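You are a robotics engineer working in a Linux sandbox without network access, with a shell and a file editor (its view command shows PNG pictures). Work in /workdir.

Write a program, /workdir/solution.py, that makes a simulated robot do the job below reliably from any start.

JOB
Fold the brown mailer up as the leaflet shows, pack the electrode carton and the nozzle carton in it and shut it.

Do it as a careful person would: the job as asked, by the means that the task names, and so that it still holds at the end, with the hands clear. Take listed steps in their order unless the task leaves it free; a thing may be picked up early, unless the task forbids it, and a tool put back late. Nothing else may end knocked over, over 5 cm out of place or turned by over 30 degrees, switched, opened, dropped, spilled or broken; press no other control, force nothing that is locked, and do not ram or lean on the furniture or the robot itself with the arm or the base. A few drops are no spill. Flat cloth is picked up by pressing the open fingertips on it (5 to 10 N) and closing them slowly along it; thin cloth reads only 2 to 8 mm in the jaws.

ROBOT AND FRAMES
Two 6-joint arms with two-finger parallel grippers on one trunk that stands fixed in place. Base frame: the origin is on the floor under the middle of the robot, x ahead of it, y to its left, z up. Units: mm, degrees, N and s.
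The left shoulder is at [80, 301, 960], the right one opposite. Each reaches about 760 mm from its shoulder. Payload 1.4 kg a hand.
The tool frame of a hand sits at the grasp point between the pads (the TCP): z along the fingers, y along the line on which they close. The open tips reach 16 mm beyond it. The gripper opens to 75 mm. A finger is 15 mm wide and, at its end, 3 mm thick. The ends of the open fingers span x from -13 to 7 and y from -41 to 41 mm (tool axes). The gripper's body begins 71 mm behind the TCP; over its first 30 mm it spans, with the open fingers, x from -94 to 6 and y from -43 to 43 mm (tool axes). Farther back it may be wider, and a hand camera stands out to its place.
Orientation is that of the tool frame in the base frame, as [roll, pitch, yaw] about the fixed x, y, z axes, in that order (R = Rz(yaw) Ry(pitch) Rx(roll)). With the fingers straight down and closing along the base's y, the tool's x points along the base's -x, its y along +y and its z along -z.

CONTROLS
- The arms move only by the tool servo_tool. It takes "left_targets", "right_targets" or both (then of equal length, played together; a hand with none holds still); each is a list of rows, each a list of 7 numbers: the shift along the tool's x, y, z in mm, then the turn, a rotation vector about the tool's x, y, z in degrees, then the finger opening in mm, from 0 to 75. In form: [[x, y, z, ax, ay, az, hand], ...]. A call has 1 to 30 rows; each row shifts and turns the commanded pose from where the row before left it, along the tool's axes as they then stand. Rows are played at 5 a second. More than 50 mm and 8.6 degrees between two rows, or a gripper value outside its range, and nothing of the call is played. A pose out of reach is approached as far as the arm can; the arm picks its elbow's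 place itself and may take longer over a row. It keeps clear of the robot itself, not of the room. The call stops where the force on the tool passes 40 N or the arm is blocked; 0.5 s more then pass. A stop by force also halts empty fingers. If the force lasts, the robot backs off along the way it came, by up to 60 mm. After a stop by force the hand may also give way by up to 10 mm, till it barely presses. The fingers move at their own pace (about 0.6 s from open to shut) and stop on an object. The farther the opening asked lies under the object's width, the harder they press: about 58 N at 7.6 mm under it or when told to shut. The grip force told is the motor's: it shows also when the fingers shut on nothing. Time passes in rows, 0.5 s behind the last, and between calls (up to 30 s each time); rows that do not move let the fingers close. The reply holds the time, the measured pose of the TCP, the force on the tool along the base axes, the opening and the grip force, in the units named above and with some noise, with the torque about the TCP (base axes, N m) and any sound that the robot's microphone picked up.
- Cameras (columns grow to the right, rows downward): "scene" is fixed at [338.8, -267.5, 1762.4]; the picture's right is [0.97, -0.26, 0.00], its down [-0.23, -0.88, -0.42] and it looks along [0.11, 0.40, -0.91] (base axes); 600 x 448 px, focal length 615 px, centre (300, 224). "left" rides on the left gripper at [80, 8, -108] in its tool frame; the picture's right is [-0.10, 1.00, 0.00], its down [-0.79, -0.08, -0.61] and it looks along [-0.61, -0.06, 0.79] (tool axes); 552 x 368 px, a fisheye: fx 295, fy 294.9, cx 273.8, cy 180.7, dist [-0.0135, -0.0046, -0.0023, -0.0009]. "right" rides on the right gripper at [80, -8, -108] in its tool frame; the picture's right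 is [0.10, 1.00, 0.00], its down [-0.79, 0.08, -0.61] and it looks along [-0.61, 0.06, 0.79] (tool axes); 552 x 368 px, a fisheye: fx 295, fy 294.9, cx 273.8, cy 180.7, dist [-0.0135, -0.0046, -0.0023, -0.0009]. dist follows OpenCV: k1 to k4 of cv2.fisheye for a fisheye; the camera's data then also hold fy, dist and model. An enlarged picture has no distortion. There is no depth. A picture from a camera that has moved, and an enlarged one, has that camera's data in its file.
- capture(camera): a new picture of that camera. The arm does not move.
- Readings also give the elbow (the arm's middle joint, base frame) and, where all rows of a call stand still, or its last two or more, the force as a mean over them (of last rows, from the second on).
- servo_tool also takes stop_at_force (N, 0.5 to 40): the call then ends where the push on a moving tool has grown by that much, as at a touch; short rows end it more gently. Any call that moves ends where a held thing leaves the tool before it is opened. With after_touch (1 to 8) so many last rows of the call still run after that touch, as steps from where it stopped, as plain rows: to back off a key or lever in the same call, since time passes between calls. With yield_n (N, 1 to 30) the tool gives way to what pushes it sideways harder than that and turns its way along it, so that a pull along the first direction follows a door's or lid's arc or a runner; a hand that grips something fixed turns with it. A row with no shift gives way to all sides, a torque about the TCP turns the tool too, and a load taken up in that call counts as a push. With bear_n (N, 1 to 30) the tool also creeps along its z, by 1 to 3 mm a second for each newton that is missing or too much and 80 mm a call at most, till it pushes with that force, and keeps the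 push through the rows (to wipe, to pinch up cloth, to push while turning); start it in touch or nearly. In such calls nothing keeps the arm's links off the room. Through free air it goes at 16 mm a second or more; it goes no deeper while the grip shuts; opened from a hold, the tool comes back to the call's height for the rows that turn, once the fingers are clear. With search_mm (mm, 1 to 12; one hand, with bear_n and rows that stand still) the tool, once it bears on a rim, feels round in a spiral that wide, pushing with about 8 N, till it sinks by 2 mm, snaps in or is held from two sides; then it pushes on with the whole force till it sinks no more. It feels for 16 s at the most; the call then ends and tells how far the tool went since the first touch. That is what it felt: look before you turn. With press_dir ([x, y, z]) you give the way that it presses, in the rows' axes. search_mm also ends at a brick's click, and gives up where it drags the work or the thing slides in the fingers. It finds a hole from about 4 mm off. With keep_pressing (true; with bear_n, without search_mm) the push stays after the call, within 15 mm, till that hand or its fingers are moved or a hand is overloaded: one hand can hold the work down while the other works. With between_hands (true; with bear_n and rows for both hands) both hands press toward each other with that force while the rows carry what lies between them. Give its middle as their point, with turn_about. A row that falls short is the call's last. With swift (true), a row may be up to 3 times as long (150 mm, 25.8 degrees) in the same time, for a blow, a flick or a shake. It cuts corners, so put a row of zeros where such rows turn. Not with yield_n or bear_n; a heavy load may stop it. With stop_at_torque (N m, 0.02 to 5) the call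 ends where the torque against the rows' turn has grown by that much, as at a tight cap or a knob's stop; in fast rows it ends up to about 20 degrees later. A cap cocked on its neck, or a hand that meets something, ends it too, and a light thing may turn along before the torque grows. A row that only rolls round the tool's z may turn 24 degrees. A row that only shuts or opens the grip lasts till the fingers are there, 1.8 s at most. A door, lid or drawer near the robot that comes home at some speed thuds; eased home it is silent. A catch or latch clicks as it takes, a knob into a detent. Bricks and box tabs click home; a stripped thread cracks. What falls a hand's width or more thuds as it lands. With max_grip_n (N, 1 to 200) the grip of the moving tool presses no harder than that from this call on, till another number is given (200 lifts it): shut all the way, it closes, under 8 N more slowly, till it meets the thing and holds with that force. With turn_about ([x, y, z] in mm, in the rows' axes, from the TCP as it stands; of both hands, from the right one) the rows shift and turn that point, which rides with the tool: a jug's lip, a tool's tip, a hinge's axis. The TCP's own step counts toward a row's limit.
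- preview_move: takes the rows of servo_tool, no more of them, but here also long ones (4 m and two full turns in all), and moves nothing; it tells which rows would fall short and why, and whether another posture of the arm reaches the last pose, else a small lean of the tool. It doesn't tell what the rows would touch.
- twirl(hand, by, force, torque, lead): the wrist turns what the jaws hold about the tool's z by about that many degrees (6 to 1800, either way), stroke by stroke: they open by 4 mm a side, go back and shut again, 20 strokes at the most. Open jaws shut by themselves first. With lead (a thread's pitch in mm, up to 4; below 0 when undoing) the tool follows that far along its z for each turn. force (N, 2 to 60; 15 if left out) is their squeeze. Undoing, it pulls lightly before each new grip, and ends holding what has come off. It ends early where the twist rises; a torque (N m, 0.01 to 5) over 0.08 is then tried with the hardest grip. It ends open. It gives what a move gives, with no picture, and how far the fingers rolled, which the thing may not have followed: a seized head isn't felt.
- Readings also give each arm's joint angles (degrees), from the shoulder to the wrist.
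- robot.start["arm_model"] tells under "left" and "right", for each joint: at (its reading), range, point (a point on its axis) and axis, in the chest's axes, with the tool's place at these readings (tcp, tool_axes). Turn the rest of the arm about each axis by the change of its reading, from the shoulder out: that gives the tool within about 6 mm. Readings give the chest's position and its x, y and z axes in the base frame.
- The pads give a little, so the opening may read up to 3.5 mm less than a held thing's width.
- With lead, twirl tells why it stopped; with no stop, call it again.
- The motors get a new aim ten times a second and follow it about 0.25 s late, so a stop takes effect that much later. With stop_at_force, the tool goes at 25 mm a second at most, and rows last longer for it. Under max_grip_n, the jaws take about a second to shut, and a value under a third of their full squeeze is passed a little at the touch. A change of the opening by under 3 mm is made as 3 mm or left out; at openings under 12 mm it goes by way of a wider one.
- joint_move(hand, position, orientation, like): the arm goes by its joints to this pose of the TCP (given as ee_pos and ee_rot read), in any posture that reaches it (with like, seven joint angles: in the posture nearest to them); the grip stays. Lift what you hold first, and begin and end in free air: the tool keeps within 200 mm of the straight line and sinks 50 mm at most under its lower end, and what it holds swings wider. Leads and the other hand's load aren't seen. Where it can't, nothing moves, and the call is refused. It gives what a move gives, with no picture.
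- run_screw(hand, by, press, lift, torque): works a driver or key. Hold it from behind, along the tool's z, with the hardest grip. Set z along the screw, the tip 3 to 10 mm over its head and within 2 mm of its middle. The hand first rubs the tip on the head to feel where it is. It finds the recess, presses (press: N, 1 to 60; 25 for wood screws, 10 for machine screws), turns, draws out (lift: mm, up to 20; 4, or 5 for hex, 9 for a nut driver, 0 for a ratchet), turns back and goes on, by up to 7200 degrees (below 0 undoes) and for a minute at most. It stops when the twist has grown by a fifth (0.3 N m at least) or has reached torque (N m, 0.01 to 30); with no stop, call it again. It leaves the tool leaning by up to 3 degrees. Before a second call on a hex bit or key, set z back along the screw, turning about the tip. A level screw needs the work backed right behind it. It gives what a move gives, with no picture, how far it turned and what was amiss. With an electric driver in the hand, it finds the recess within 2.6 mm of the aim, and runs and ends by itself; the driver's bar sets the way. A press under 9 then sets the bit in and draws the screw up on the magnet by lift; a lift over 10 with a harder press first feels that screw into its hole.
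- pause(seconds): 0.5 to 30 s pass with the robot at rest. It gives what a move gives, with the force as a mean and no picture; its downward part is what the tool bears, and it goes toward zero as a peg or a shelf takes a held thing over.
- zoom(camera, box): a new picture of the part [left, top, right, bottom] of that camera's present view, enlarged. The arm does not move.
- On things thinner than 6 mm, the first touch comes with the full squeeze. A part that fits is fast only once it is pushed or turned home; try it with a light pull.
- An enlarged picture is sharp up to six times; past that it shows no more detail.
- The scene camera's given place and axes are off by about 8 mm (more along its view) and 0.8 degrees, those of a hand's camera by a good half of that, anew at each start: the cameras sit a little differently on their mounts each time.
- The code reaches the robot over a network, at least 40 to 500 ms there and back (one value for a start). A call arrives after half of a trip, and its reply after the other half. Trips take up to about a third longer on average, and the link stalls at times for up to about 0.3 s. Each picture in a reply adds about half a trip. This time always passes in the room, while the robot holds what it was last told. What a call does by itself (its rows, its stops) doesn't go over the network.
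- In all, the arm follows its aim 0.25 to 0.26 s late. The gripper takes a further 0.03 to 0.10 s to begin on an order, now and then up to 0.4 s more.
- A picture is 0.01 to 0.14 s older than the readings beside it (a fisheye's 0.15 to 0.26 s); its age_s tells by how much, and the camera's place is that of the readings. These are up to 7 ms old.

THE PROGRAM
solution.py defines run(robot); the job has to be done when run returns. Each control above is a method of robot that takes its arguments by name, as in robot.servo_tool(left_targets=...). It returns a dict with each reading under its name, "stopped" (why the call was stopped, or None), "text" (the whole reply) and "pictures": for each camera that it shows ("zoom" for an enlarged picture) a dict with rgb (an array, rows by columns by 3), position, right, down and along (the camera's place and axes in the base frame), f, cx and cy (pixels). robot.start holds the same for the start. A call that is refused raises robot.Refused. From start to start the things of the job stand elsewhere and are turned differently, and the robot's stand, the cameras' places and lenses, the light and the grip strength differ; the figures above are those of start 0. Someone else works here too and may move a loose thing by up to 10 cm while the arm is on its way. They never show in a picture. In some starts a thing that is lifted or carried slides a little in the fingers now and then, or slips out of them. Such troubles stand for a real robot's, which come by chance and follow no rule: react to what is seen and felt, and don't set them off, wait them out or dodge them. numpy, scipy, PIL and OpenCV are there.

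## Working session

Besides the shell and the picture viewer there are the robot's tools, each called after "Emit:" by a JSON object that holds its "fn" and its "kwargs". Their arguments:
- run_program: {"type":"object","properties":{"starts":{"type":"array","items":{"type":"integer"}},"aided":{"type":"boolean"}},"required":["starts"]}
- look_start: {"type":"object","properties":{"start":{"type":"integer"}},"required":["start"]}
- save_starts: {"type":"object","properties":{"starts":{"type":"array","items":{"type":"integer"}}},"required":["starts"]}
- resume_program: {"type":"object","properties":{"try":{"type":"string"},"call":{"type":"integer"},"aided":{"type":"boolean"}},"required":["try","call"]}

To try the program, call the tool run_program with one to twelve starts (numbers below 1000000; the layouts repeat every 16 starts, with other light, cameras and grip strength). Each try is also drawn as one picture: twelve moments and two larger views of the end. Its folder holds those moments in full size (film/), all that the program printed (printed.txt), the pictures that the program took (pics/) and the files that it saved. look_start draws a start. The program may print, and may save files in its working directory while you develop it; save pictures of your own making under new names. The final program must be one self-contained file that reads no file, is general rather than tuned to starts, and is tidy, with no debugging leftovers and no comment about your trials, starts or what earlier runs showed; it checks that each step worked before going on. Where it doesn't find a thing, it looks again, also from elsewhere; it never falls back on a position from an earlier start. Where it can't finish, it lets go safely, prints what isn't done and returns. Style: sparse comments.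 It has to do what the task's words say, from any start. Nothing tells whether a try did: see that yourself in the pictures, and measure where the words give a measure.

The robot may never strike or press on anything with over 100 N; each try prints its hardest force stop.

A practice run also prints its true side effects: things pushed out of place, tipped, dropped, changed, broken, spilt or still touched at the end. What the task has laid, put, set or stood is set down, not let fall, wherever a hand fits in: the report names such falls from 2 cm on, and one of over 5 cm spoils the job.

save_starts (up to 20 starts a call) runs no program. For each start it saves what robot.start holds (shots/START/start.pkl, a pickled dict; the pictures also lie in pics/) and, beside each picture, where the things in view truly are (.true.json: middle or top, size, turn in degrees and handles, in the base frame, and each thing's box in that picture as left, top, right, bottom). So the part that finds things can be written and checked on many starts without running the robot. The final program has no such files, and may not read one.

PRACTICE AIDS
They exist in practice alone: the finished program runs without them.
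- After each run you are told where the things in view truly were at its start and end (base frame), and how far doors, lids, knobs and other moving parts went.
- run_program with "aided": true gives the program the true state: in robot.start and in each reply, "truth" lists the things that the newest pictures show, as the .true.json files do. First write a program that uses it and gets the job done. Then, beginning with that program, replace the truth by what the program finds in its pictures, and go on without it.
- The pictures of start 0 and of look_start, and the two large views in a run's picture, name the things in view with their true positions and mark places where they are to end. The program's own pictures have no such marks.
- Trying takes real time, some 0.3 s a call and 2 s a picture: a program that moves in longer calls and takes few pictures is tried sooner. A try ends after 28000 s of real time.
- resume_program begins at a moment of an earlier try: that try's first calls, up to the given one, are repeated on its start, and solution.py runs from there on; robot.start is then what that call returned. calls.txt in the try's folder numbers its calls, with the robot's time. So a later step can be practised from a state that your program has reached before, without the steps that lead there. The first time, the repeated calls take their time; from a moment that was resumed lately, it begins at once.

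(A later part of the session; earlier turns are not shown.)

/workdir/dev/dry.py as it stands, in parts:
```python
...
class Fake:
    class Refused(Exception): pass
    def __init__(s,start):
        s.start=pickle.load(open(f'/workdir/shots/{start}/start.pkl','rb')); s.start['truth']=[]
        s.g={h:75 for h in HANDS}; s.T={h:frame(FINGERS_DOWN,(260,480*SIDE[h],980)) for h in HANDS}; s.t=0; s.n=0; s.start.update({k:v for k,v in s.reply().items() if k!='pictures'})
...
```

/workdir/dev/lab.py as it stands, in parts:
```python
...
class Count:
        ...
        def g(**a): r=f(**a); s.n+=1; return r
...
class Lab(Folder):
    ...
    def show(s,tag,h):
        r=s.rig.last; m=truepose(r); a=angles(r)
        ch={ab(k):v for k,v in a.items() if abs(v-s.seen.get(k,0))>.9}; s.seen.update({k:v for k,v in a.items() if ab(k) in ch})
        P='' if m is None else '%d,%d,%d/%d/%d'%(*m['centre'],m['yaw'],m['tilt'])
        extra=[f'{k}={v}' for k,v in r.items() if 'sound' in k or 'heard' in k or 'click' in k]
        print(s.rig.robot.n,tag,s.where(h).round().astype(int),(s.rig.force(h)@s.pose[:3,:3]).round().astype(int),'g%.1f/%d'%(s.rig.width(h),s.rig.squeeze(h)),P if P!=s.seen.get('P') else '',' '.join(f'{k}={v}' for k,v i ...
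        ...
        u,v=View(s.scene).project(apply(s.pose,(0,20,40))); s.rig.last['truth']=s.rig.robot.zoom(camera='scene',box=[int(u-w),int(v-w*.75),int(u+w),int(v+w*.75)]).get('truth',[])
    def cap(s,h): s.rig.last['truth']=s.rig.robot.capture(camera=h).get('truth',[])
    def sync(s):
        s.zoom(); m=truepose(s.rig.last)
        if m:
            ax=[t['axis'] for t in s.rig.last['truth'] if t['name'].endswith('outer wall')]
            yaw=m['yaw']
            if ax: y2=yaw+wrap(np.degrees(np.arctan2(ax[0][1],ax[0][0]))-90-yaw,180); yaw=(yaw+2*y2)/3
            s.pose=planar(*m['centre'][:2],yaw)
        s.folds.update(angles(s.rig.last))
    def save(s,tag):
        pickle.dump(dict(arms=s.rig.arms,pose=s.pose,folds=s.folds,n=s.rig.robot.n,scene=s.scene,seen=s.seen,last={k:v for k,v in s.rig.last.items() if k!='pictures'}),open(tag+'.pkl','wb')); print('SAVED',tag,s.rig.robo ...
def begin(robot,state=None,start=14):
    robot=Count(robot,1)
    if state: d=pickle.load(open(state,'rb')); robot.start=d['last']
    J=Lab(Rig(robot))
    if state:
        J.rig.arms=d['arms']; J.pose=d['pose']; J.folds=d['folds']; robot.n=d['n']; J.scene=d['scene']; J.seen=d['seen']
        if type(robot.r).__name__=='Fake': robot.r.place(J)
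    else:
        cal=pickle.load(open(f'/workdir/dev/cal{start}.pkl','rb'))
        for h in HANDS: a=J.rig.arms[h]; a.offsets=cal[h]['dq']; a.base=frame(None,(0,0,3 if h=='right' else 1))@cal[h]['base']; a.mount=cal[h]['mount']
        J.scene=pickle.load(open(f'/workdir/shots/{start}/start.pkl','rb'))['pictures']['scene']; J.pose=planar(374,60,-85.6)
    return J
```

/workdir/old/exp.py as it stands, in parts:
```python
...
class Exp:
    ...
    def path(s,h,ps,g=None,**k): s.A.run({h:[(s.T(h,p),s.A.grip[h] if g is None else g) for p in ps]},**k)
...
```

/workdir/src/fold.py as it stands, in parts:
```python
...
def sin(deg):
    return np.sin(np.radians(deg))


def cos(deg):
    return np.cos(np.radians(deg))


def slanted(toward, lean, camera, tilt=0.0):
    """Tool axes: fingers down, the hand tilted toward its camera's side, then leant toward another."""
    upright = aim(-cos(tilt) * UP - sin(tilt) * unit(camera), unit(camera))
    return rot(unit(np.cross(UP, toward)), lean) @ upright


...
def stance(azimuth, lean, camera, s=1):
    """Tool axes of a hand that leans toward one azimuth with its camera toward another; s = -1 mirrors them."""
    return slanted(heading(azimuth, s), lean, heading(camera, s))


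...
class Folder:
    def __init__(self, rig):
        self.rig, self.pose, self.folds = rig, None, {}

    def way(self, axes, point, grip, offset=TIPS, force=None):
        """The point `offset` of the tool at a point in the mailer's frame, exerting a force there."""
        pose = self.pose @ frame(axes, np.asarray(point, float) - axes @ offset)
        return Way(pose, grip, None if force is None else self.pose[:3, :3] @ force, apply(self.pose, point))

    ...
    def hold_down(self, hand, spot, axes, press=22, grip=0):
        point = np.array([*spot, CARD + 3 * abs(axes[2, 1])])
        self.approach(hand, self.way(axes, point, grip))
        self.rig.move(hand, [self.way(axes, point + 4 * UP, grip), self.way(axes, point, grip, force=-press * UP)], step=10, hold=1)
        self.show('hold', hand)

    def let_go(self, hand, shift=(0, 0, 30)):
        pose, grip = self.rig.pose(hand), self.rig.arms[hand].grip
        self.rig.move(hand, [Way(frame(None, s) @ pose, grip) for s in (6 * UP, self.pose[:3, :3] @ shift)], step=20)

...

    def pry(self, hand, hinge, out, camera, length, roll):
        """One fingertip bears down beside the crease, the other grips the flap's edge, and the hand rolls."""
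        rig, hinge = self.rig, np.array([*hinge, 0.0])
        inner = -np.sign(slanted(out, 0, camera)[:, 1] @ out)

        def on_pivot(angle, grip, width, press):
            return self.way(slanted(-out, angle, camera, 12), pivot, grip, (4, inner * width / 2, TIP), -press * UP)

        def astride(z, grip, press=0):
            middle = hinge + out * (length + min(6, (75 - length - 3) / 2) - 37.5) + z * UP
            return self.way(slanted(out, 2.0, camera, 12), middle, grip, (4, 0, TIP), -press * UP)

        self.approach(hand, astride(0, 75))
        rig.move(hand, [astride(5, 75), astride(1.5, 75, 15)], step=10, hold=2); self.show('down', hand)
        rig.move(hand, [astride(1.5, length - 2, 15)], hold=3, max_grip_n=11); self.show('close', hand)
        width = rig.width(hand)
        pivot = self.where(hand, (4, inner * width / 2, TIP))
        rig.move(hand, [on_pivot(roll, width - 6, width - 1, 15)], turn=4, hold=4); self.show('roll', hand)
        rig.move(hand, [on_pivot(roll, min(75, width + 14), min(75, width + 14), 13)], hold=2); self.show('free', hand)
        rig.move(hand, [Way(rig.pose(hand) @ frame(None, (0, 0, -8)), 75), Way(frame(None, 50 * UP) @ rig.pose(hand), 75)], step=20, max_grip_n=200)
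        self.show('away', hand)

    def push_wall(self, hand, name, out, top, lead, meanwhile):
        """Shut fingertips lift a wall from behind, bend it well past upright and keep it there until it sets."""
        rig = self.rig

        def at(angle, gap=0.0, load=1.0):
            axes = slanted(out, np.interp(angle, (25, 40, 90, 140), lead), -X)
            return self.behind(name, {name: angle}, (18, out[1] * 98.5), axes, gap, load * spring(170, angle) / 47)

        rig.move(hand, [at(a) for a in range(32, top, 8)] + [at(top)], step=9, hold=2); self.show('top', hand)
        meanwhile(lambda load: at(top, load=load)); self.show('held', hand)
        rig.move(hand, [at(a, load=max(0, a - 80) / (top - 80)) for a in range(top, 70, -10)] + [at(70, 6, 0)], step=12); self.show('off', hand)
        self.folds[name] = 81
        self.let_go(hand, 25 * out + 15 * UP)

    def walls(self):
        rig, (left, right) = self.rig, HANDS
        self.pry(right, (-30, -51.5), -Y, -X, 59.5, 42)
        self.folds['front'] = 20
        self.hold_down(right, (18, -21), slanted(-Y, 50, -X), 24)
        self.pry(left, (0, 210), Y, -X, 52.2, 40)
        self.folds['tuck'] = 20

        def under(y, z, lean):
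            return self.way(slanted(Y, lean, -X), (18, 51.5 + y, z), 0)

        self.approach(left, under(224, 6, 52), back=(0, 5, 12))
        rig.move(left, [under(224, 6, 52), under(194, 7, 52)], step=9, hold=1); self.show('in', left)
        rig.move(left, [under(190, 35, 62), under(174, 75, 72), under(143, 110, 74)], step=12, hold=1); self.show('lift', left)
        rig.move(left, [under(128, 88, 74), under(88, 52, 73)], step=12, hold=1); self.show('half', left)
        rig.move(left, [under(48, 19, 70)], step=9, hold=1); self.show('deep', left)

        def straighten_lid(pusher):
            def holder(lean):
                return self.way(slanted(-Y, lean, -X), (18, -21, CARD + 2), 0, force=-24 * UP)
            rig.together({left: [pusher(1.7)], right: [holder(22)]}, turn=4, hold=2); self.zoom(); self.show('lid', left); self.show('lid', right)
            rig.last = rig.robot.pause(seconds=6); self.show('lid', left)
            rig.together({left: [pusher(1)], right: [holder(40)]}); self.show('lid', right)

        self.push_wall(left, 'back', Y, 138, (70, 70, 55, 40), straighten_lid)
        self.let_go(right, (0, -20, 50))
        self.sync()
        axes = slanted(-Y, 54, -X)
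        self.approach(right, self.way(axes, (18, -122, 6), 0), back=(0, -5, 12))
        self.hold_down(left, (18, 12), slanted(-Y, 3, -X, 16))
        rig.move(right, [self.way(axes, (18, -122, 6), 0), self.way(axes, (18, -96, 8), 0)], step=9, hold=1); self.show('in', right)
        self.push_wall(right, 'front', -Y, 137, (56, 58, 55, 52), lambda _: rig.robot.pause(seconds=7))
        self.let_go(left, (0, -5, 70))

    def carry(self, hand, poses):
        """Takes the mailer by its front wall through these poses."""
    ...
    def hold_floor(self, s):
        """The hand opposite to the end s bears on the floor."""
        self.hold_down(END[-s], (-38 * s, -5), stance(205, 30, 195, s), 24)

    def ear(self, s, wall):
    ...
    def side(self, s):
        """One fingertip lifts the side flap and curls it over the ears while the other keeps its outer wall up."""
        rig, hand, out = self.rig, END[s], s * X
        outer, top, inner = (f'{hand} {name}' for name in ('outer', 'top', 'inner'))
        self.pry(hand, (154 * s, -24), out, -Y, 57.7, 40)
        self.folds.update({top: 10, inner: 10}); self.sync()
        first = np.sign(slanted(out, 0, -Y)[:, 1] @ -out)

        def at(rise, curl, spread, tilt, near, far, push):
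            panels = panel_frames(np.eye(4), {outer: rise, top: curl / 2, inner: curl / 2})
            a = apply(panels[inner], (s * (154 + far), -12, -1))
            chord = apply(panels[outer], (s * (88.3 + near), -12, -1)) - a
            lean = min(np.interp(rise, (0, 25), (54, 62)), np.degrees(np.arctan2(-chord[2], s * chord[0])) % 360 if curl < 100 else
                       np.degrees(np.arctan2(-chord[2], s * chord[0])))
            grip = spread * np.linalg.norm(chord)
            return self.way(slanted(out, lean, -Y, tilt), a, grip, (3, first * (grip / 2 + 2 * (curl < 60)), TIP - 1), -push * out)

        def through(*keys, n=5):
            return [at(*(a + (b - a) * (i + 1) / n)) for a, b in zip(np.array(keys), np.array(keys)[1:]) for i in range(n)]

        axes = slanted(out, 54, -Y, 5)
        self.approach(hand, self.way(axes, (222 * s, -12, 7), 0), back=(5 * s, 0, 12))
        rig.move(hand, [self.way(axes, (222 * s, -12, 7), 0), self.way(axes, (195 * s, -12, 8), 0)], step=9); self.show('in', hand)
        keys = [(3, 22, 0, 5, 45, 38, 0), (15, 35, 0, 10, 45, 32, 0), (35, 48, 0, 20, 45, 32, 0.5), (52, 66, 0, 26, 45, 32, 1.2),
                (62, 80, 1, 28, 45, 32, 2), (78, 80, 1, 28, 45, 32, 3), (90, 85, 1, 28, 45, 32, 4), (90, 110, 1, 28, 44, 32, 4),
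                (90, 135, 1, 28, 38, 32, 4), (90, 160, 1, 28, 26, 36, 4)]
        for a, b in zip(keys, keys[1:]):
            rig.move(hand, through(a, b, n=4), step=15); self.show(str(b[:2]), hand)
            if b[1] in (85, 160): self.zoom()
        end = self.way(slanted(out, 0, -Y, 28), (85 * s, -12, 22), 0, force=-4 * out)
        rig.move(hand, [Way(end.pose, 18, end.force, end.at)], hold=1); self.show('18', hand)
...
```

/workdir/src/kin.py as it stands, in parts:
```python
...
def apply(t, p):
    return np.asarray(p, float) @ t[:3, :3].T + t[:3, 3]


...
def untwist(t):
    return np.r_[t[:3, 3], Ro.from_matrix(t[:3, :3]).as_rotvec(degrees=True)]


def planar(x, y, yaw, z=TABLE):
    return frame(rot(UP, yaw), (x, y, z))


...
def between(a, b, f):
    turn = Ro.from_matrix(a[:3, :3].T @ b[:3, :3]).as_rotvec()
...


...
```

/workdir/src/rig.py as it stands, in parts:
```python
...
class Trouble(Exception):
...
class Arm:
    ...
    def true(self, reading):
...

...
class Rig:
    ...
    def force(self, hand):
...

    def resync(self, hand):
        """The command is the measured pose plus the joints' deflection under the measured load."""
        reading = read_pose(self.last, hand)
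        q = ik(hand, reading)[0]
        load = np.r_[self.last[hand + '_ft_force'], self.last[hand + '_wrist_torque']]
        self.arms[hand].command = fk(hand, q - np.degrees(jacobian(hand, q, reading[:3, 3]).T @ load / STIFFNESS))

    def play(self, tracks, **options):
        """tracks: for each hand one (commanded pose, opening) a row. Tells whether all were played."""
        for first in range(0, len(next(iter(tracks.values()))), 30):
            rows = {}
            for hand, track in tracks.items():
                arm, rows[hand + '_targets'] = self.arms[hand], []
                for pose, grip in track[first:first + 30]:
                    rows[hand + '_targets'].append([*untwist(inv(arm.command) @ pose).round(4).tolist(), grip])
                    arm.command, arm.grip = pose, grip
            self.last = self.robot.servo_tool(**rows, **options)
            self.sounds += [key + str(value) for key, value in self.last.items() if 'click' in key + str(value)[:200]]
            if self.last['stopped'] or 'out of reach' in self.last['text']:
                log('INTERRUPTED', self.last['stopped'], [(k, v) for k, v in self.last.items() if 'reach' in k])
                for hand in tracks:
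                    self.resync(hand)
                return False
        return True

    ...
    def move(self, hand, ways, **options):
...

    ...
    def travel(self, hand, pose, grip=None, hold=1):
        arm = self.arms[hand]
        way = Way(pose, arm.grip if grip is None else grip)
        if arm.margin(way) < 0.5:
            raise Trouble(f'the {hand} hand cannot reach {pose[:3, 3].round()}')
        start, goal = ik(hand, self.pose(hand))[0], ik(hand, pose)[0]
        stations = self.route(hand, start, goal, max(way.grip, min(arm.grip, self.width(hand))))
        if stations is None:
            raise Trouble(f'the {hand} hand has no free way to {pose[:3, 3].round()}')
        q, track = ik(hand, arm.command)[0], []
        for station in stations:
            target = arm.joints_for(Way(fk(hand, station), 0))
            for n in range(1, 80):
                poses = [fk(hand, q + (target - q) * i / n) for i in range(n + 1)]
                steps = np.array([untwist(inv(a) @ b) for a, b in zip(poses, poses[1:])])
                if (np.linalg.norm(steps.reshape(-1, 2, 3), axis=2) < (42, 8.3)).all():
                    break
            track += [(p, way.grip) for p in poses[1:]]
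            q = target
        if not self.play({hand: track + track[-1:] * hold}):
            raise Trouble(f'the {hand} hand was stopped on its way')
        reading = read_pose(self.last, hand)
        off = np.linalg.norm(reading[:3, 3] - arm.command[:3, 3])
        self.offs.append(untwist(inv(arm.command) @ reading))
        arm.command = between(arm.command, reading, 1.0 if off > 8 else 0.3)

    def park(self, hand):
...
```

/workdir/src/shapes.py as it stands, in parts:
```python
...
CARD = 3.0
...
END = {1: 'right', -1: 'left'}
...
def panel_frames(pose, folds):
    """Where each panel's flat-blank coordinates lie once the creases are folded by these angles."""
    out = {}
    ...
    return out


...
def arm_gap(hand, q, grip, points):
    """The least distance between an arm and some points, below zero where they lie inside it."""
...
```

```bash
cd /workdir && python3 - <<'E'
s=open('src/fold.py').read()
s=s.replace("""        self.pry(hand, (154 * s, -24), out, -Y, 57.7, 40)
        self.folds.update({top: 10, inner: 10}); self.sync()
""","")
s=s.replace("def pry(self, hand, hinge, out, camera, length, roll):","def pry(self, hand, hinge, out, camera, length, roll, tilt=12):")
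s=s.replace("slanted(-out, angle, camera, 12)","slanted(-out, angle, camera, tilt)").replace("slanted(out, 2.0, camera, 12)","slanted(out, 2.0, camera, tilt)")
open('src/fold.py','w').write(s)
s=open('dev/dry.py').read()
s=s.replace("""        s.t+=.7
""","""                    if s.J is not None and s.J.pose is not None:
                        tips=[apply(s.T[h],(0.5,k*s.g[h]/2,TIP)) for k in (1,-1)]; Th=s.J.rig.arms[h].true(s.T[h]); qt=ik(h,Th)[0]; tips=[apply(Th,(0.5,k*s.g[h]/2,TIP)) for k in (1,-1)]
                        if i%2==0 or i==len(rows[h])-1:
                          for n,t in panel_frames(s.J.pose,s.J.folds).items():
                            p=apply(t,PANEL_POINTS[n]); p=p[(np.min([np.linalg.norm(p-c,axis=1) for c in tips],0)>25)&(p[:,2]>TABLE+5)]
                            if len(p):
                                v=arm_gap(h,qt,s.g[h],p)
                                if v<6: worst[n]=min(worst.get(n,99),round(v))
        s.t+=.7
""")
s=s.replace("    def __init__(s,start):","    J=None\n    def __init__(s,start):")
open('dev/dry.py','w').write(s)
s=open('dev/lab.py').read()
s=s.replace("    return J\n","    if type(robot.r).__name__=='Fake': robot.r.J=J\n    return J\n")
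open('dev/lab.py','w').write(s)
E
cat > solution.py <<'E'
import sys; sys.path.insert(0,'/workdir/dev')
from lab import *
def run(robot):
    J=begin(robot,'/workdir/runs/031_start14/poseB.pkl'); rig=J.rig; L,R=HANDS
    rig.park(L); J.sync()
    for s in (1,-1):
        h=END[s]; J.pry(h,(154*s,-26),s*X,-Y,57.7,38,16); J.folds.update({h+' top':10,h+' inner':10})
        if s==1: rig.park(h)
        J.sync()
    J.save('pried')
    for s in (1,-1):
        J.hold_floor(s); J.ear(s,'back'); J.sync(); J.ear(s,'front'); J.sync(); J.show('ears',L)
        if s==1: J.let_go(L,(-30,0,70)); rig.park(L)
    J.save('ears')
    J.side(-1); rig.park(L); J.sync(); J.save('side1')
    print(np.array(rig.offs).round().astype(int).tolist())
E
python3 dev/dry.py 14 | cut -c1-150 | grep -A1 -E "DRY|Error|Trouble|calls|carry"
```

```text
DRY: {'right back ear': 4}
107 top [62 33 36] [0 0 0] g0.0/0  
--
DRY: {'left back ear': 4}
123 top [-62  33  36] [0 0 0] g0.0/0  
--
DRY: {'left inner': -2}
134 in [-195  -12    8] [0 0 0] g0.0/0  
DRY: {'left inner': -1}
135 (15, 35) [-174   -9   41] [0 0 0] g0.0/0  
--
DRY: {'other': 16, 'left front ear': 4}
143 (90, 135) [-74  -9  41] [0 0 0] g37.2/0  
DRY: {'other': 15, 'left front ear': -3}
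144 (90, 160) [-79  -9  28] [0 0 0] g27.8/0  
DRY: {'other': 19, 'left front ear': -3}
146 18 [-85 -12  22] [0 0 0] g18.0/0  
DRY: {'other': 19, 'left front ear': -3}
147 shut [-85 -12  22] [0 0 0] g0.0/0  
--
DRY: {'other': 19, 'left front ear': 3}
149 open [-85 -12  22] [0 0 0] g34.0/0  
DRY: {'other': 20, 'left front ear': 4}
150 away [-85 -32  82] [0 0 0] g34.0/0  
--
calls 69 time 134 cpu 4
```

Emit:
{"fn": "resume_program", "kwargs": {"try": "031_start14", "call": 85, "aided": true}}

```text
start 14: the program crashed; ended at 245 s after 20 calls; force stops 1, the hardest at 42 N; side effects: sp box is still touched; picture: runs/032_start14/film.png
truly, at the start (base frame, mm): brown mailer middle [374.0, 60.0, 741.0], turned -86.0 degrees; electrode carton middle [340.0, 415.0, 748.0], turned 61.0 degrees; brown mailer inside top [378.0, 61.0, 743.0], turned -86.0 degrees; nozzle carton middle [440.0, -198.0, 748.0], turned 62.0 degrees; brown mailer left wall top middle [362.0, 211.0, 741.0], turned to -0.0 degrees (shut 90.0, open 0.0); brown mailer left outer wall middle [365.0, 178.0, 741.0], turned to -0.0 degrees (shut 90.0, open 0.0); brown mailer right front ear middle [303.0, -53.0, 741.0], turned to -0.0 degrees (shut 90.0, open 0.0); brown mailer left inner wall middle [360.0, 243.0, 741.0], turned to -0.0 degrees (shut 90.0, open 0.0); brown mailer left front ear middle [286.0, 161.0, 741.0], turned to -0.0 degrees (shut 90.0, open 0.0); brown mailer left back ear middle [445.0, 174.0, 741.0], turned to 0.0 degrees (shut 90.0, open 0.0); brown mailer front wall middle [293.0, 54.0, 741.0], turned to 0.0 degrees (shut 90.0, open 0.0); brown mailer right outer wall middle [383.0, -57.0, 741.0], turned to -0.0 degrees (shut 90.0, open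 0.0); brown mailer right wall top middle [385.0, -90.0, 741.0], turned to -0.0 degrees (shut 90.0, open 0.0); brown mailer right inner wall middle [388.0, -122.0, 741.0], turned to -0.0 degrees (shut 90.0, open 0.0); brown mailer back wall middle [455.0, 67.0, 741.0], turned to -0.0 degrees (shut 90.0, open 0.0); brown mailer left lid wing middle [526.0, 171.0, 741.0], turned to 0.0 degrees (shut 90.0, open 0.0)
truly, at the end (base frame, mm): brown mailer middle [401.0, -3.0, 741.0], turned -89.0 degrees; electrode carton middle [340.0, 415.0, 748.0], turned 61.0 degrees; brown mailer inside top [405.0, -3.0, 743.0], turned -89.0 degrees; nozzle carton middle [401.0, -374.0, 748.0], turned 0.0 degrees; brown mailer front wall middle [344.0, -4.0, 770.0], turned to 79.3 degrees (shut 90.0, open 0.0); brown mailer left outer wall middle [399.0, 115.0, 742.0], turned to 0.1 degrees (shut 90.0, open 0.0); brown mailer left front ear middle [342.0, 103.0, 769.0], turned to -1.3 degrees (shut 90.0, open 0.0); brown mailer back wall middle [461.0, -2.0, 770.0], turned to 73.7 degrees (shut 90.0, open 0.0); brown mailer left back ear middle [459.0, 105.0, 768.0], turned to -1.0 degrees (shut 90.0, open 0.0); brown mailer left wall top middle [398.0, 148.0, 742.0], turned to 1.2 degrees (shut 90.0, open 0.0); brown mailer lid middle [484.0, -1.0, 846.0], turned to -1.0 degrees (shut 90.0, open 0.0); brown mailer left lid wing middle [482.0, 97.0, 846.0], turned to 0.2 degrees (shut 90.0, open 0.0); brown mailer left inner wall middle [398.0, 179.0, 748.0], turned to 12.2 degrees (shut 90.0, open 0.0); brown mailer right front ear middle [346.0, -112.0, 769.0], turned to -1.3 degrees (shut 90.0, open 0.0); brown mailer right outer wall middle [404.0, -121.0, 742.0], turned to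 0.0 degrees (shut 90.0, open 0.0); brown mailer right back ear middle [463.0, -109.0, 768.0], turned to -0.9 degrees (shut 90.0, open 0.0)
truly, parts that move: brown mailer left wall top turns from 90 (shut) to 0 (open) degrees: -0 at the start, -0 to 13.1 on the way, 1.2 at the end; brown mailer left outer wall turns from 90 (shut) to 0 (open) degrees: -0 at the start, -0.2 to 1.3 on the way, 0.1 at the end; brown mailer right front ear turns from 90 (shut) to 0 (open) degrees: -0 at the start, -1.8 to 0.1 on the way, -1.3 at the end; brown mailer left inner wall turns from 90 (shut) to 0 (open) degrees: -0 at the start, -0 to 34.4 on the way, 12.2 at the end; brown mailer left front ear turns from 90 (shut) to 0 (open) degrees: -0 at the start, -1.8 to 0.1 on the way, -1.3 at the end; brown mailer left back ear turns from 90 (shut) to 0 (open) degrees: 0 at the start, -4.4 to 0.2 on the way, -1 at the end; brown mailer front wall turns from 90 (shut) to 0 (open) degrees: 0 at the start, 0 to 135.3 on the way, 79.3 at the end; brown mailer right outer wall turns from 90 (shut) to 0 (open) degrees: -0 at the start, -0.2 to 0.8 on the way, 0 at the end
89 down [181 -28   1] [ 0 -2 21] g74.8/0 400,-4,742/-89/0 
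90 close [182 -28   1] [ 2 -2 19] g66.4/11 400,-8,742/-89/0 
91 roll [176 -28  22] [-1  0 15] g59.4/0 400,-6,742/-89/0 Rinner=8.5
92 free [182 -28  28] [-4  1 13] g74.2/0  Rtop=1.1
93 away [182 -27  78] [ 0  0 -2] g75.1/0  
97 down [-182  -28    1] [ 2 -1 25] g74.8/0  
98 close [-182  -28    1] [-1 -1 24] g68.9/7 400,-1,742/-89/0 
99 roll [-173  -27   25] [ 4  1 21] g63.2/0  Linner=34.4 Ltop=13.1
100 free [-178  -26   29] [ 6  0 19] g74.2/0  Linner=12.2 Ltop=1.3
101 away [-179  -25   78] [ 1 -1 -1] g75.1/0 400,-1,741/-89/0 
SAVED pried 102
104 hold [-44 -14  -3] [-6 -6 38] g0.0/45  
INTERRUPTED stopped in row 2 (left hand): the force on the tool passed its limit at 42 N (the readings are from after the stop); the commanded pose is now the measured one []
Traceback (most recent call last):
  File "solution.py", line 12, in run
    J.hold_floor(s); J.ear(s,'back'); J.sync(); J.ear(s,'front'); J.sync(); J.show('ears',L)
                     ~~~~~^^^^^^^^^^
  File "/workdir/src/fold.py", line 240, in ear
    self.approach(hand, at(begin, 12, 0), back=(30 * s, 0, 12))
    ~~~~~~~~~~~~~^^^^^^^^^^^^^^^^^^^^^^^^^^^^^^^^^^^^^^^^^^^^^^
  File "/workdir/src/fold.py", line 55, in approach
    self.rig.travel(hand, frame(None, self.pose[:3, :3] @ back) @ way.pose, way.grip)
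    ~~~~~~~~~~~~~~~^^^^^^^^^^^^^^^^^^^^^^^^^^^^^^^^^^^^^^^^^^^^^^^^^^^^^^^^^^^^^^^^^^
  File "/workdir/src/rig.py", line 194, in travel
    raise Trouble(f'the {hand} hand was stopped on its way')
rig.Trouble: the right hand was stopped on its way
```

```bash
cd /workdir && python3 - <<'E'
s=open('src/rig.py').read()
s=s.replace("""        off = np.linalg.norm(reading[:3, 3] - arm.command[:3, 3])
        self.offs.append(untwist(inv(arm.command) @ reading))
        arm.command = between(arm.command, reading, 1.0 if off > 8 else 0.3)
""","""        self.offs.append((hand, ik(hand, arm.command)[0], ik(hand, reading)[0], ik(hand, track[max(-3, -len(track))][0])[0], reading[:3, 3] - arm.command[:3, 3]))
        if np.linalg.norm(reading[:3, 3] - arm.command[:3, 3]) > 12:
            log('DRIFT', hand, reading[:3, 3] - arm.command[:3, 3])
            arm.command = reading
""")
s=s.replace("""        load = np.r_[self.last[hand + '_ft_force'], self.last[hand + '_wrist_torque']]
""","""        load = np.r_[self.last[hand + '_ft_force'], self.last[hand + '_wrist_torque']] * bool(self.last['stopped'])
""")
s=s.replace("""                for hand in tracks:
                    self.resync(hand)
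""","""                for hand in tracks:
                    if self.last['stopped'] or f'{hand} hand out of reach' in self.last['text']:
                        self.resync(hand)
""")
open('src/rig.py','w').write(s)
s=open('src/fold.py').read()
s=s.replace("""        self.rig.move(hand, [self.way(axes, point + 4 * UP, grip), self.way(axes, point, grip, force=-press * UP)], step=10, hold=1)
        self.show('hold', hand)
""","""        self.rig.move(hand, [self.way(axes, point + 4 * UP, grip), self.way(axes, point, grip, force=-0.8 * press * UP)], step=10, hold=1)
        self.show('hold', hand)
        asked = 0.8 * press
        for _ in range(3):
            missing = press - self.rig.force(hand)[2]
            if abs(missing) < 3:
                break
            asked += missing
            self.rig.move(hand, [self.way(axes, point, grip, force=-asked * UP)], hold=2); self.show('hold', hand)
        return asked
""")
s=s.replace("rig.move(hand, [astride(1.5, length - 2, 15)], hold=3, max_grip_n=11)","rig.move(hand, [astride(1.5, length - 2, 15)], hold=6, max_grip_n=6)")
s=s.replace("on_pivot(roll, width - 6, width - 1, 15)], turn=4, hold=4","on_pivot(roll, width - 9, width - 2, 16)], turn=4, hold=4")
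s=s.replace("(18, -122, 6)","(18, -122, 3)").replace("(18, -96, 8)","(18, -96, 4)").replace("(222 * s, -12, 7)","(222 * s, -12, 3)").replace("(195 * s, -12, 8)","(195 * s, -12, 4)").replace("under(224, 6, 52)","under(224, 3, 52)").replace("under(194, 7, 52)","under(194, 4, 52)")
s=s.replace("""        self.hold_down(right, (18, -21), slanted(-Y, 50, -X), 24)
""","""        asked = self.hold_down(right, (18, -21), slanted(-Y, 50, -X), 24)
""").replace("(18, -21, CARD + 2), 0, force=-24 * UP)","(18, -21, CARD + 2), 0, force=-asked * UP)")
open('src/fold.py','w').write(s)
E
cat > solution.py <<'E'
import sys; sys.path.insert(0,'/workdir/dev')
from lab import *
def run(robot):
  try:
    J=begin(robot,'/workdir/runs/030_start14/poseA.pkl'); rig=J.rig; L,R=HANDS
    J.walls(); rig.park(R); J.sync(); J.save('walls')
    J.carry(L,[planar(365,-20,-45),planar(405,0,-90)]); rig.park(L); J.sync(); J.show('B',L); J.save('poseB')
    for s in (1,-1):
        h=END[s]
        for k in range(2):
            J.pry(h,(154*s,-26),s*X,-Y,57.7,38,14); J.folds.update({h+' top':3,h+' inner':13}); rig.park(h); J.sync()
            if J.folds[h+' inner']>10: break
    J.save('pried')
    for s in (1,-1):
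        J.hold_floor(s); J.ear(s,'back'); J.sync(); J.ear(s,'front'); J.sync(); J.show('ears',L)
        if s==1: J.let_go(L,(-30,0,70)); rig.park(L)
    J.save('ears')
    J.side(-1); rig.park(L); J.sync(); J.save('side1')
  finally:
    pickle.dump(rig.offs,open('offs.pkl','wb'))
E
python3 dev/dry.py 14 | cut -c1-150 | grep -A1 -E "Error|Trouble|calls|carry|other|limit|shelf"
```

```text
DRY: {'front': 0, 'other': 11}
75 top [ 18 -18  35] [0 0 0] g0.0/0  
--
DRY: {'other': 11}
77 off [ 18 -77  42] [0 0 0] g0.0/0  
--
carry [-25.  -57.1  36.6] 43.34645937216166
DRY: {'front': -2}
--
DRY: {'other': 16}
153 (90, 135) [-74  -9  41] [0 0 0] g37.2/0  
DRY: {'other': 15, 'left front ear': -3}
154 (90, 160) [-79  -9  28] [0 0 0] g27.8/0  
DRY: {'other': 19, 'left front ear': -2}
156 18 [-85 -12  22] [0 0 0] g18.0/0  
DRY: {'other': 19, 'left front ear': -3}
157 shut [-85 -12  22] [0 0 0] g0.0/0  
--
DRY: {'other': 19, 'left front ear': 3}
159 open [-85 -12  22] [0 0 0] g34.0/0  
DRY: {'other': 19, 'left front ear': 5}
160 away [-85 -32  82] [0 0 0] g34.0/0  
--
calls 128 time 264 cpu 10
```

Emit:
{"fn": "resume_program", "kwargs": {"try": "030_start14", "call": 36, "aided": true}}

```text
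start 14: the program crashed; ended at 181 s after 40 calls; force stops 0; side effects: none; picture: runs/033_start14/film.png
truly, at the start (base frame, mm): brown mailer middle [374.0, 60.0, 741.0], turned -86.0 degrees; electrode carton middle [340.0, 415.0, 748.0], turned 61.0 degrees; brown mailer inside top [378.0, 61.0, 743.0], turned -86.0 degrees; nozzle carton middle [440.0, -198.0, 748.0], turned 62.0 degrees; brown mailer left wall top middle [362.0, 211.0, 741.0], turned to -0.0 degrees (shut 90.0, open 0.0); brown mailer left outer wall middle [365.0, 178.0, 741.0], turned to -0.0 degrees (shut 90.0, open 0.0); brown mailer right front ear middle [303.0, -53.0, 741.0], turned to -0.0 degrees (shut 90.0, open 0.0); brown mailer left inner wall middle [360.0, 243.0, 741.0], turned to -0.0 degrees (shut 90.0, open 0.0); brown mailer left front ear middle [286.0, 161.0, 741.0], turned to -0.0 degrees (shut 90.0, open 0.0); brown mailer left back ear middle [445.0, 174.0, 741.0], turned to 0.0 degrees (shut 90.0, open 0.0); brown mailer front wall middle [293.0, 54.0, 741.0], turned to 0.0 degrees (shut 90.0, open 0.0); brown mailer right outer wall middle [383.0, -57.0, 741.0], turned to -0.0 degrees (shut 90.0, open 0.0); brown mailer right wall top middle [385.0, -90.0, 741.0], turned to -0.0 degrees (shut 90.0, open 0.0); brown mailer right inner wall middle [388.0, -122.0, 741.0], turned to -0.0 degrees (shut 90.0, open 0.0); brown mailer back wall middle [455.0, 67.0, 741.0], turned to -0.0 degrees (shut 90.0, open 0.0); brown mailer left lid wing middle [526.0, 171.0, 741.0], turned to 0.0 degrees (shut 90.0, open 0.0)
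truly, at the end (base frame, mm): brown mailer middle [362.0, -36.0, 741.0], turned -2.0 degrees; electrode carton middle [340.0, 415.0, 748.0], turned 61.0 degrees; brown mailer inside top [362.0, -32.0, 743.0], turned -2.0 degrees; nozzle carton middle [401.0, -374.0, 748.0], turned 0.0 degrees; brown mailer lid middle [365.0, 39.0, 848.0], turned to -1.9 degrees (shut 90.0, open 0.0); brown mailer back wall middle [364.0, 21.0, 771.0], turned to 78.0 degrees (shut 90.0, open 0.0); brown mailer right lid wing middle [463.0, 36.0, 848.0], turned to -1.4 degrees (shut 90.0, open 0.0); brown mailer front wall middle [359.0, -117.0, 742.0], turned to 0.0 degrees (shut 90.0, open 0.0); brown mailer right back ear middle [472.0, 17.0, 769.0], turned to -1.0 degrees (shut 90.0, open 0.0); brown mailer tuck flap middle [365.0, 49.0, 922.0], turned to 17.8 degrees (shut 90.0, open 0.0); brown mailer left lid wing middle [267.0, 43.0, 848.0], turned to 0.2 degrees (shut 90.0, open 0.0); brown mailer right outer wall middle [480.0, -41.0, 742.0], turned to 0.4 degrees (shut 90.0, open 0.0); brown mailer left back ear middle [257.0, 25.0, 769.0], turned to -1.0 degrees (shut 90.0, open 0.0); brown mailer right front ear middle [467.0, -120.0, 742.0], turned to 0.1 degrees (shut 90.0, open 0.0); brown mailer left outer wall middle [244.0, -32.0, 742.0], turned to 0.2 degrees (shut 90.0, open 0.0); brown mailer right wall top middle [513.0, -42.0, 742.0], turned to 0.2 degrees (shut 90.0, open 0.0)
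truly, parts that move: brown mailer left wall top turns from 90 (shut) to 0 (open) degrees: -0 at the start, -0 to 0.3 on the way, 0.2 at the end; brown mailer left outer wall turns from 90 (shut) to 0 (open) degrees: -0 at the start, -0 to 0.2 on the way, 0.2 at the end; brown mailer right front ear turns from 90 (shut) to 0 (open) degrees: -0 at the start, -0 to 0.1 on the way, 0.1 at the end; brown mailer left inner wall turns from 90 (shut) to 0 (open) degrees: -0 at the start, -0 to -0 on the way, -0 at the end; brown mailer left front ear turns from 90 (shut) to 0 (open) degrees: -0 at the start, -0 to 0.1 on the way, 0.1 at the end; brown mailer left back ear turns from 90 (shut) to 0 (open) degrees: 0 at the start, -5.8 to 0.2 on the way, -1 at the end; brown mailer front wall turns from 90 (shut) to 0 (open) degrees: 0 at the start, 0 to 0.5 on the way, 0 at the end; brown mailer right outer wall turns from 90 (shut) to 0 (open) degrees: -0 at the start, -0 to 0.5 on the way, 0.4 at the end
29] [ 0  4 14] g74.2/0  
42 away [-26 -71  80] [ 0  1 -2] g75.1/0 363,-41,742/-2/0 
44 hold [ 17 -24   1] [ 1 -5 18] g0.0/44 363,-41,741/-2/0 
45 hold [ 17 -24   0] [ 2 -6 23] g0.0/44  
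47 down [ -2 231   2] [ 0  0 15] g74.8/0 363,-40,741/-2/0 
48 close [ -2 230   2] [-1  1 14] g65.9/5  
49 roll [ -1 221  24] [ 1  1 14] g56.7/1  tuck=51.2
50 free [ -1 228  30] [ 2 -3 10] g74.0/0  tuck=22.5
51 away [  0 227  83] [ 1 -1 -2] g74.5/0 362,-40,741/-2/0 
53 in [ 18 245   6] [ 1  3 -1] g0.0/45  
54 lift [ 18 195 110] [1 4 0] g0.0/45  tuck=34.3 lid=15.1 back=21.7
55 half [ 20 138  55] [0 3 1] g0.0/45  lid=42.7 tuck=23.3 back=12.4
56 deep [ 21 101  17] [1 5 1] g0.0/45 362,-41,741/-2/0 back=18.1 lid=27.7
57 top [17 16 37] [-1  6  6] g0.0/45 362,-40,741/-2/0 back=135.4 lid=7.2 Rbe=-1.8 tuck=19.2 Lbe=-1.8
59 lid [16 14 36] [1 6 7] g0.0/45  back=137.4 lid=-25.2 Rbe=-5.4 Rwing=-1.5 Lbe=-5.4 tuck=17.5
59 lid [ 16 -24   0] [ 2 -5 24] g0.0/44  
60 lid [16 14 36] [1 6 7] g0.0/45  
61 lid [ 16 -24   0] [ 1 -7 24] g0.0/44  lid=-5.5
61 held [17 14 37] [-2  5  5] g0.0/45  
62 off [19 74 45] [-1  0  1] g0.0/45  back=79.5 lid=-2.1 Rbe=-1.0 Lbe=-1.0
68 hold [14 13  4] [-1  1 24] g0.0/45  
69 in [  18 -103    4] [  1 -15   8] g0.0/44 362,-36,741/-2/0 back=78.0
70 top [ 19 -18  33] [-2 -1  1] g0.0/44  
71 held [ 19 -18  33] [-2 -1  1] g0.0/44  
72 off [ 19 -76  43] [-2  1  1] g0.0/45  
SAVED walls 76
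carry [-62.  -87.    1.5] -499.3199839756429
Traceback (most recent call last):
  File "solution.py", line 7, in run
    J.carry(L,[planar(365,-20,-45),planar(405,0,-90)]); rig.park(L); J.sync(); J.show('B',L); J.save('poseB')
    ~~~~~~~^^^^^^^^^^^^^^^^^^^^^^^^^^^^^^^^^^^^^^^^^^^
  File "/workdir/src/fold.py", line 224, in carry
    self.approach(hand, self.way(axes, point, 34), back=-38 * axes[:, 2])
    ~~~~~~~~~~~~~^^^^^^^^^^^^^^^^^^^^^^^^^^^^^^^^^^^^^^^^^^^^^^^^^^^^^^^^
  File "/workdir/src/fold.py", line 55, in approach
    self.rig.travel(hand, frame(None, self.pose[:3, :3] @ back) @ way.pose, way.grip)
    ~~~~~~~~~~~~~~~^^^^^^^^^^^^^^^^^^^^^^^^^^^^^^^^^^^^^^^^^^^^^^^^^^^^^^^^^^^^^^^^^^
  File "/workdir/src/rig.py", line 179, in travel
    raise Trouble(f'the {hand} hand cannot reach {pose[:3, 3].round()}')
rig.Trouble: the left hand cannot reach [ 277. -170.  747.]
```

```bash
cd /workdir && head -5 runs/033_start14/printed.txt; python3 - <<'E'
import pickle,numpy as np
np.set_printoptions(precision=2,suppress=True,linewidth=170)
for h,c,r,p,d in pickle.load(open('runs/033_start14/offs.pkl','rb')): print(h[0],'err',r-c,'move',np.sign(c-p).astype(int),d.round(1))
E
```

```text
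38 down [-29 -81   1] [ 0 -1 18] g74.8/0 362,-40,741/-3/0 
39 close [-29 -81   1] [-1 -2 17] g72.6/4 362,-41,741/-2/0 
40 roll [-29 -69  26] [ 0  2 16] g65.1/0  
41 free [-29 -72  29] [ 0  4 14] g74.2/0  
42 away [-26 -71  80] [ 0  1 -2] g75.1/0 363,-41,742/-2/0 
r err [-0.18  0.02 -0.49  0.43 -0.34  0.3 ] move [ 1 -1  1 -1  1  1] [1.4 1.1 1.5]
r err [ 0.04  0.05 -0.27 -0.28 -0.02  0.66] move [-1 -1  1 -1 -1 -1] [2.2 1.2 1. ]
l err [ 0.27 -0.15 -0.47  0.67 -0.14  0.04] move [ 1  1  1 -1  1  1] [ 0.3 -2.3  2.3]
l err [ 0.32 -0.4  -0.1   0.35  0.07  0.34] move [-1  1  1 -1 -1 -1] [ 0.6 -1.7  2.8]
r err [ 0.1  -0.39  0.34 -0.58 -0.13  0.65] move [-1  1  1 -1 -1 -1] [0.6 1.  1.6]
l err [ 0.07 -0.17 -0.55  0.47 -0.06  0.1 ] move [-1  1 -1  1 -1 -1] [ 0.7 -2.   3.5]
r err [-0.27 -0.33  0.47 -0.27 -0.44  0.15] move [-1 -1 -1  1  1 -1] [-0.9  0.7 -0.7]
```

```bash
cd /workdir && python3 - <<'E'
s=open('src/fold.py').read()
s=s.replace("rig.move(hand, [astride(1.5, length - 2, 15)], hold=6, max_grip_n=6)","rig.move(hand, [astride(1.5, length + 2, 15)], hold=3, max_grip_n=13)")
s=s.replace("on_pivot(roll, width - 9, width - 2, 16)], turn=4, hold=4)","on_pivot(roll, width - 12, width - 2, 16)], turn=4, hold=4, max_grip_n=7)")
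s=s.replace("""    def push_wall(""","""    def raise_edge(self, hand, name, *args):
        for attempt in range(4):
            self.pry(hand, *args)
            self.sync()
            if self.folds.get(name, 0) < 11:
                self.rig.park(hand); self.sync()
            if self.folds.get(name, 0) >= 11:
                return
        raise Trouble(f'the {name} does not come up')

    def push_wall(""")
s=s.replace("""        self.pry(right, (-30, -51.5), -Y, -X, 59.5, 42)
        self.folds['front'] = 20
""","""        self.raise_edge(right, 'front', (-30, -51.5), -Y, -X, 59.5, 42)
""").replace("""        self.pry(left, (0, 210), Y, -X, 52.2, 40)
        self.folds['tuck'] = 20
""","""        self.raise_edge(left, 'tuck', (0, 210), Y, -X, 52.2, 40)
""")
open('src/fold.py','w').write(s)
s=open('dev/lab.py').read()
s=s.replace("""    def sync(s):
""","""    def sync(s):
        if type(s.rig.robot.r).__name__=='Fake':
            for k in ('front','tuck','left inner','right inner'):
                if k==getattr(s,'pried',None): s.folds[k]=max(s.folds.get(k,0),20)
""").replace("    def cap(s,h)","    def raise_edge(s,h,n,*a): s.pried=n; Folder.raise_edge(s,h,n,*a)\n    def cap(s,h)")
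open('dev/lab.py','w').write(s)
E
cat > solution.py <<'E'
import sys; sys.path.insert(0,'/workdir/dev')
from lab import *
def run(robot):
    J=begin(robot,'/workdir/runs/030_start14/poseA.pkl'); rig=J.rig; L,R=HANDS
    J.walls(); rig.park(R); J.sync(); J.save('walls')
    J.carry(L,[planar(365,-20,-45),planar(405,0,-90)]); rig.park(L); J.sync(); J.show('B',L); J.save('poseB')
    for s in (1,-1):
        h=END[s]; J.raise_edge(h,h+' inner',(154*s,-26),s*X,-Y,57.7,38,14); rig.park(h); J.sync()
    J.save('pried')
    for s in (1,-1):
        J.hold_floor(s); J.ear(s,'back'); J.sync(); J.ear(s,'front'); J.sync(); J.show('ears',L)
        if s==1: J.let_go(L,(-30,0,70)); rig.park(L)
    J.save('ears')
    J.side(-1); rig.park(L); J.sync(); J.save('side1')
E
python3 dev/dry.py 14 | cut -c1-150 | grep -A1 -E "Error|Trouble|calls|carry|limit|shelf"
```

```text
carry [-25.  -57.1  36.6] 43.34645937216166
DRY: {'front': -2}
--
calls 132 time 262 cpu 10
```

Emit:
{"fn": "resume_program", "kwargs": {"try": "030_start14", "call": 36, "aided": true}}

```text
start 14: the program crashed; ended at 145 s after 32 calls; force stops 1, the hardest at 40 N; side effects: none; picture: runs/034_start14/film.png
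truly, at the start (base frame, mm): brown mailer middle [374.0, 60.0, 741.0], turned -86.0 degrees; electrode carton middle [340.0, 415.0, 748.0], turned 61.0 degrees; brown mailer inside top [378.0, 61.0, 743.0], turned -86.0 degrees; nozzle carton middle [440.0, -198.0, 748.0], turned 62.0 degrees; brown mailer left wall top middle [362.0, 211.0, 741.0], turned to -0.0 degrees (shut 90.0, open 0.0); brown mailer left outer wall middle [365.0, 178.0, 741.0], turned to -0.0 degrees (shut 90.0, open 0.0); brown mailer right front ear middle [303.0, -53.0, 741.0], turned to -0.0 degrees (shut 90.0, open 0.0); brown mailer left inner wall middle [360.0, 243.0, 741.0], turned to -0.0 degrees (shut 90.0, open 0.0); brown mailer left front ear middle [286.0, 161.0, 741.0], turned to -0.0 degrees (shut 90.0, open 0.0); brown mailer left back ear middle [445.0, 174.0, 741.0], turned to 0.0 degrees (shut 90.0, open 0.0); brown mailer front wall middle [293.0, 54.0, 741.0], turned to 0.0 degrees (shut 90.0, open 0.0); brown mailer right outer wall middle [383.0, -57.0, 741.0], turned to -0.0 degrees (shut 90.0, open 0.0); brown mailer right wall top middle [385.0, -90.0, 741.0], turned to -0.0 degrees (shut 90.0, open 0.0); brown mailer right inner wall middle [388.0, -122.0, 741.0], turned to -0.0 degrees (shut 90.0, open 0.0); brown mailer back wall middle [455.0, 67.0, 741.0], turned to -0.0 degrees (shut 90.0, open 0.0); brown mailer left lid wing middle [526.0, 171.0, 741.0], turned to 0.0 degrees (shut 90.0, open 0.0)
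truly, at the end (base frame, mm): brown mailer middle [357.0, -124.0, 741.0], turned -2.0 degrees; electrode carton middle [340.0, 415.0, 748.0], turned 61.0 degrees; brown mailer inside top [357.0, -120.0, 743.0], turned -2.0 degrees; nozzle carton middle [401.0, -374.0, 748.0], turned 0.0 degrees; brown mailer tuck flap middle [363.0, 77.0, 839.0], turned to 20.7 degrees (shut 90.0, open 0.0); brown mailer lid middle [362.0, 25.0, 785.0], turned to 25.9 degrees (shut 90.0, open 0.0); brown mailer right lid wing middle [460.0, 21.0, 786.0], turned to 0.5 degrees (shut 90.0, open 0.0); brown mailer left lid wing middle [263.0, 28.0, 786.0], turned to 0.2 degrees (shut 90.0, open 0.0); brown mailer back wall middle [359.0, -43.0, 748.0], turned to 12.5 degrees (shut 90.0, open 0.0); brown mailer right back ear middle [467.0, -48.0, 748.0], turned to 0.6 degrees (shut 90.0, open 0.0); brown mailer right front ear middle [461.0, -206.0, 749.0], turned to 0.1 degrees (shut 90.0, open 0.0); brown mailer front wall middle [354.0, -203.0, 750.0], turned to 16.2 degrees (shut 90.0, open 0.0); brown mailer left back ear middle [252.0, -41.0, 748.0], turned to 0.2 degrees (shut 90.0, open 0.0); brown mailer right outer wall middle [475.0, -127.0, 742.0], turned to 0.2 degrees (shut 90.0, open 0.0); brown mailer right wall top middle [508.0, -129.0, 742.0], turned to 0.2 degrees (shut 90.0, open 0.0); brown mailer right inner wall middle [539.0, -130.0, 742.0], turned to -0.0 degrees (shut 90.0, open 0.0)
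truly, parts that move: brown mailer left wall top turns from 90 (shut) to 0 (open) degrees: -0 at the start, -0 to 0.3 on the way, 0.2 at the end; brown mailer left outer wall turns from 90 (shut) to 0 (open) degrees: -0 at the start, -0 to 0.2 on the way, 0.1 at the end; brown mailer right front ear turns from 90 (shut) to 0 (open) degrees: -0 at the start, -0 to 0.1 on the way, 0.1 at the end; brown mailer left inner wall turns from 90 (shut) to 0 (open) degrees: -0 at the start, -0 to -0 on the way, -0 at the end; brown mailer left front ear turns from 90 (shut) to 0 (open) degrees: -0 at the start, -0 to 0.1 on the way, 0.1 at the end; brown mailer left back ear turns from 90 (shut) to 0 (open) degrees: 0 at the start, 0 to 0.2 on the way, 0.2 at the end; brown mailer front wall turns from 90 (shut) to 0 (open) degrees: 0 at the start, 0 to 16.2 on the way, 16.2 at the end; brown mailer right outer wall turns from 90 (shut) to 0 (open) degrees: -0 at the start, -0 to 0.7 on the way, 0.2 at the end
41/-2/0 
40 roll [-29 -72  21] [-1 -1 12] g51.6/0 362,-40,742/-2/0 front=16.2
41 free [-29 -80  30] [ 2  4 10] g74.0/0  
42 away [-26 -79  80] [-1  0 -2] g74.8/0 363,-38,742/-2/0 
45 hold [ 17 -24   1] [ 2 -3 16] g0.0/45 363,-38,741/-2/0 
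46 hold [ 17 -24  -1] [ 2 -7 24] g0.0/44  
48 down [ -3 231   2] [-1  1 15] g74.8/0 363,-37,741/-2/0 
49 close [ -3 232   2] [ 1  2 16] g62.6/12  
50 roll [ -3 226  23] [1 4 9] g50.8/2  tuck=46.4
51 free [ -2 236  31] [ 2 -1  8] g74.2/0  tuck=20.0
52 away [ -1 234  83] [ 0  0 -1] g74.8/0  
55 in [ 19 244   5] [ 2  3 -1] g0.0/44  tuck=21.8
56 lift [ 18 195 110] [-2  1  1] g0.0/44  tuck=29.7 lid=14.9 back=22.8
57 half [ 19 138  55] [0 3 1] g0.0/44  lid=41.9 tuck=21.0 back=12.6
INTERRUPTED stopped in row 7 (right hand): the force on the tool passed its limit at 40 N (the readings are from after the stop); the commanded pose is now the measured one []
58 deep [ 21 104  17] [1 0 0] g0.0/44 363,-41,746/-2/5 lid=29.1 back=8.7
59 top [17 22 29] [-1  4  1] g0.0/44 358,-113,741/-2/0 back=32.1 lid=43.4
61 lid [16 18 30] [1 1 1] g0.0/44 357,-124,745/-2/4 back=23.0 lid=44.8
61 lid [ 17 -26  15] [-1 -1  0] g0.0/45  
62 lid [16 18 29] [1 1 0] g0.0/45  
63 lid [ 16 -25   8] [ 4 -1  3] g0.0/45 357,-123,741/-2/0 back=27.8 lid=46.3
63 held [16 19 30] [ 4 -1 -3] g0.0/44  
64 off [19 76 45] [0 0 0] g0.0/44 357,-124,741/-2/0 lid=25.9 back=12.5
INTERRUPTED None [('right hand out of reach, approached as far as the arm can', 'row 5 (row 5: joint 4 at its end (1 is at the shoulder); short by 6.0 mm and 1.0 degrees)')]
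Traceback (most recent call last):
  File "solution.py", line 5, in run
    J.walls(); rig.park(R); J.sync(); J.save('walls')
    ~~~~~~~^^
  File "/workdir/src/fold.py", line 214, in walls
    self.approach(right, self.way(axes, (18, -122, 3), 0), back=(0, -5, 12))
    ~~~~~~~~~~~~~^^^^^^^^^^^^^^^^^^^^^^^^^^^^^^^^^^^^^^^^^^^^^^^^^^^^^^^^^^^
  File "/workdir/src/fold.py", line 55, in approach
    self.rig.travel(hand, frame(None, self.pose[:3, :3] @ back) @ way.pose, way.grip)
    ~~~~~~~~~~~~~~~^^^^^^^^^^^^^^^^^^^^^^^^^^^^^^^^^^^^^^^^^^^^^^^^^^^^^^^^^^^^^^^^^^
  File "/workdir/src/rig.py", line 195, in travel
    raise Trouble(f'the {hand} hand was stopped on its way')
rig.Trouble: the right hand was stopped on its way
```

```bash
cd /workdir && python3 - <<'E'
s=open('src/fold.py').read()
s=s.replace("on_pivot(roll, width - 12, width - 2, 16)], turn=4, hold=4, max_grip_n=7)","on_pivot(roll, width - 9, width - 2, 17)], turn=7.5, step=30, hold=1, max_grip_n=8)")
s=s.replace("""        rig.move(left, [under(48, 19, 70)], step=9, hold=1); self.show('deep', left)
""","""        rig.move(left, [under(102 * cos(a), 102 * sin(a), 70) for a in range(40, 91, 10)], step=12, hold=3); self.show('arc', left)
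        rig.move(left, [under(102 * cos(a), 102 * sin(a), 70) for a in range(80, 39, -10)] + [under(50, 20, 70)], step=16); self.show('deep', left)
""")
s=s.replace("slanted(-Y, 50, -X), 24)","slanted(-Y, 50, -X), 22)").replace("stance(205, 30, 195, s), 24)","stance(205, 30, 195, s), 22)")
open('src/fold.py','w').write(s)
E
python3 dev/dry.py 14 | cut -c1-150 | grep -A1 -E "Error|Trouble|calls|carry|limit|shelf"
```

```text
carry [-25.  -57.1  36.6] 43.34645937216166
DRY: {'front': -2}
--
calls 133 time 260 cpu 12
```

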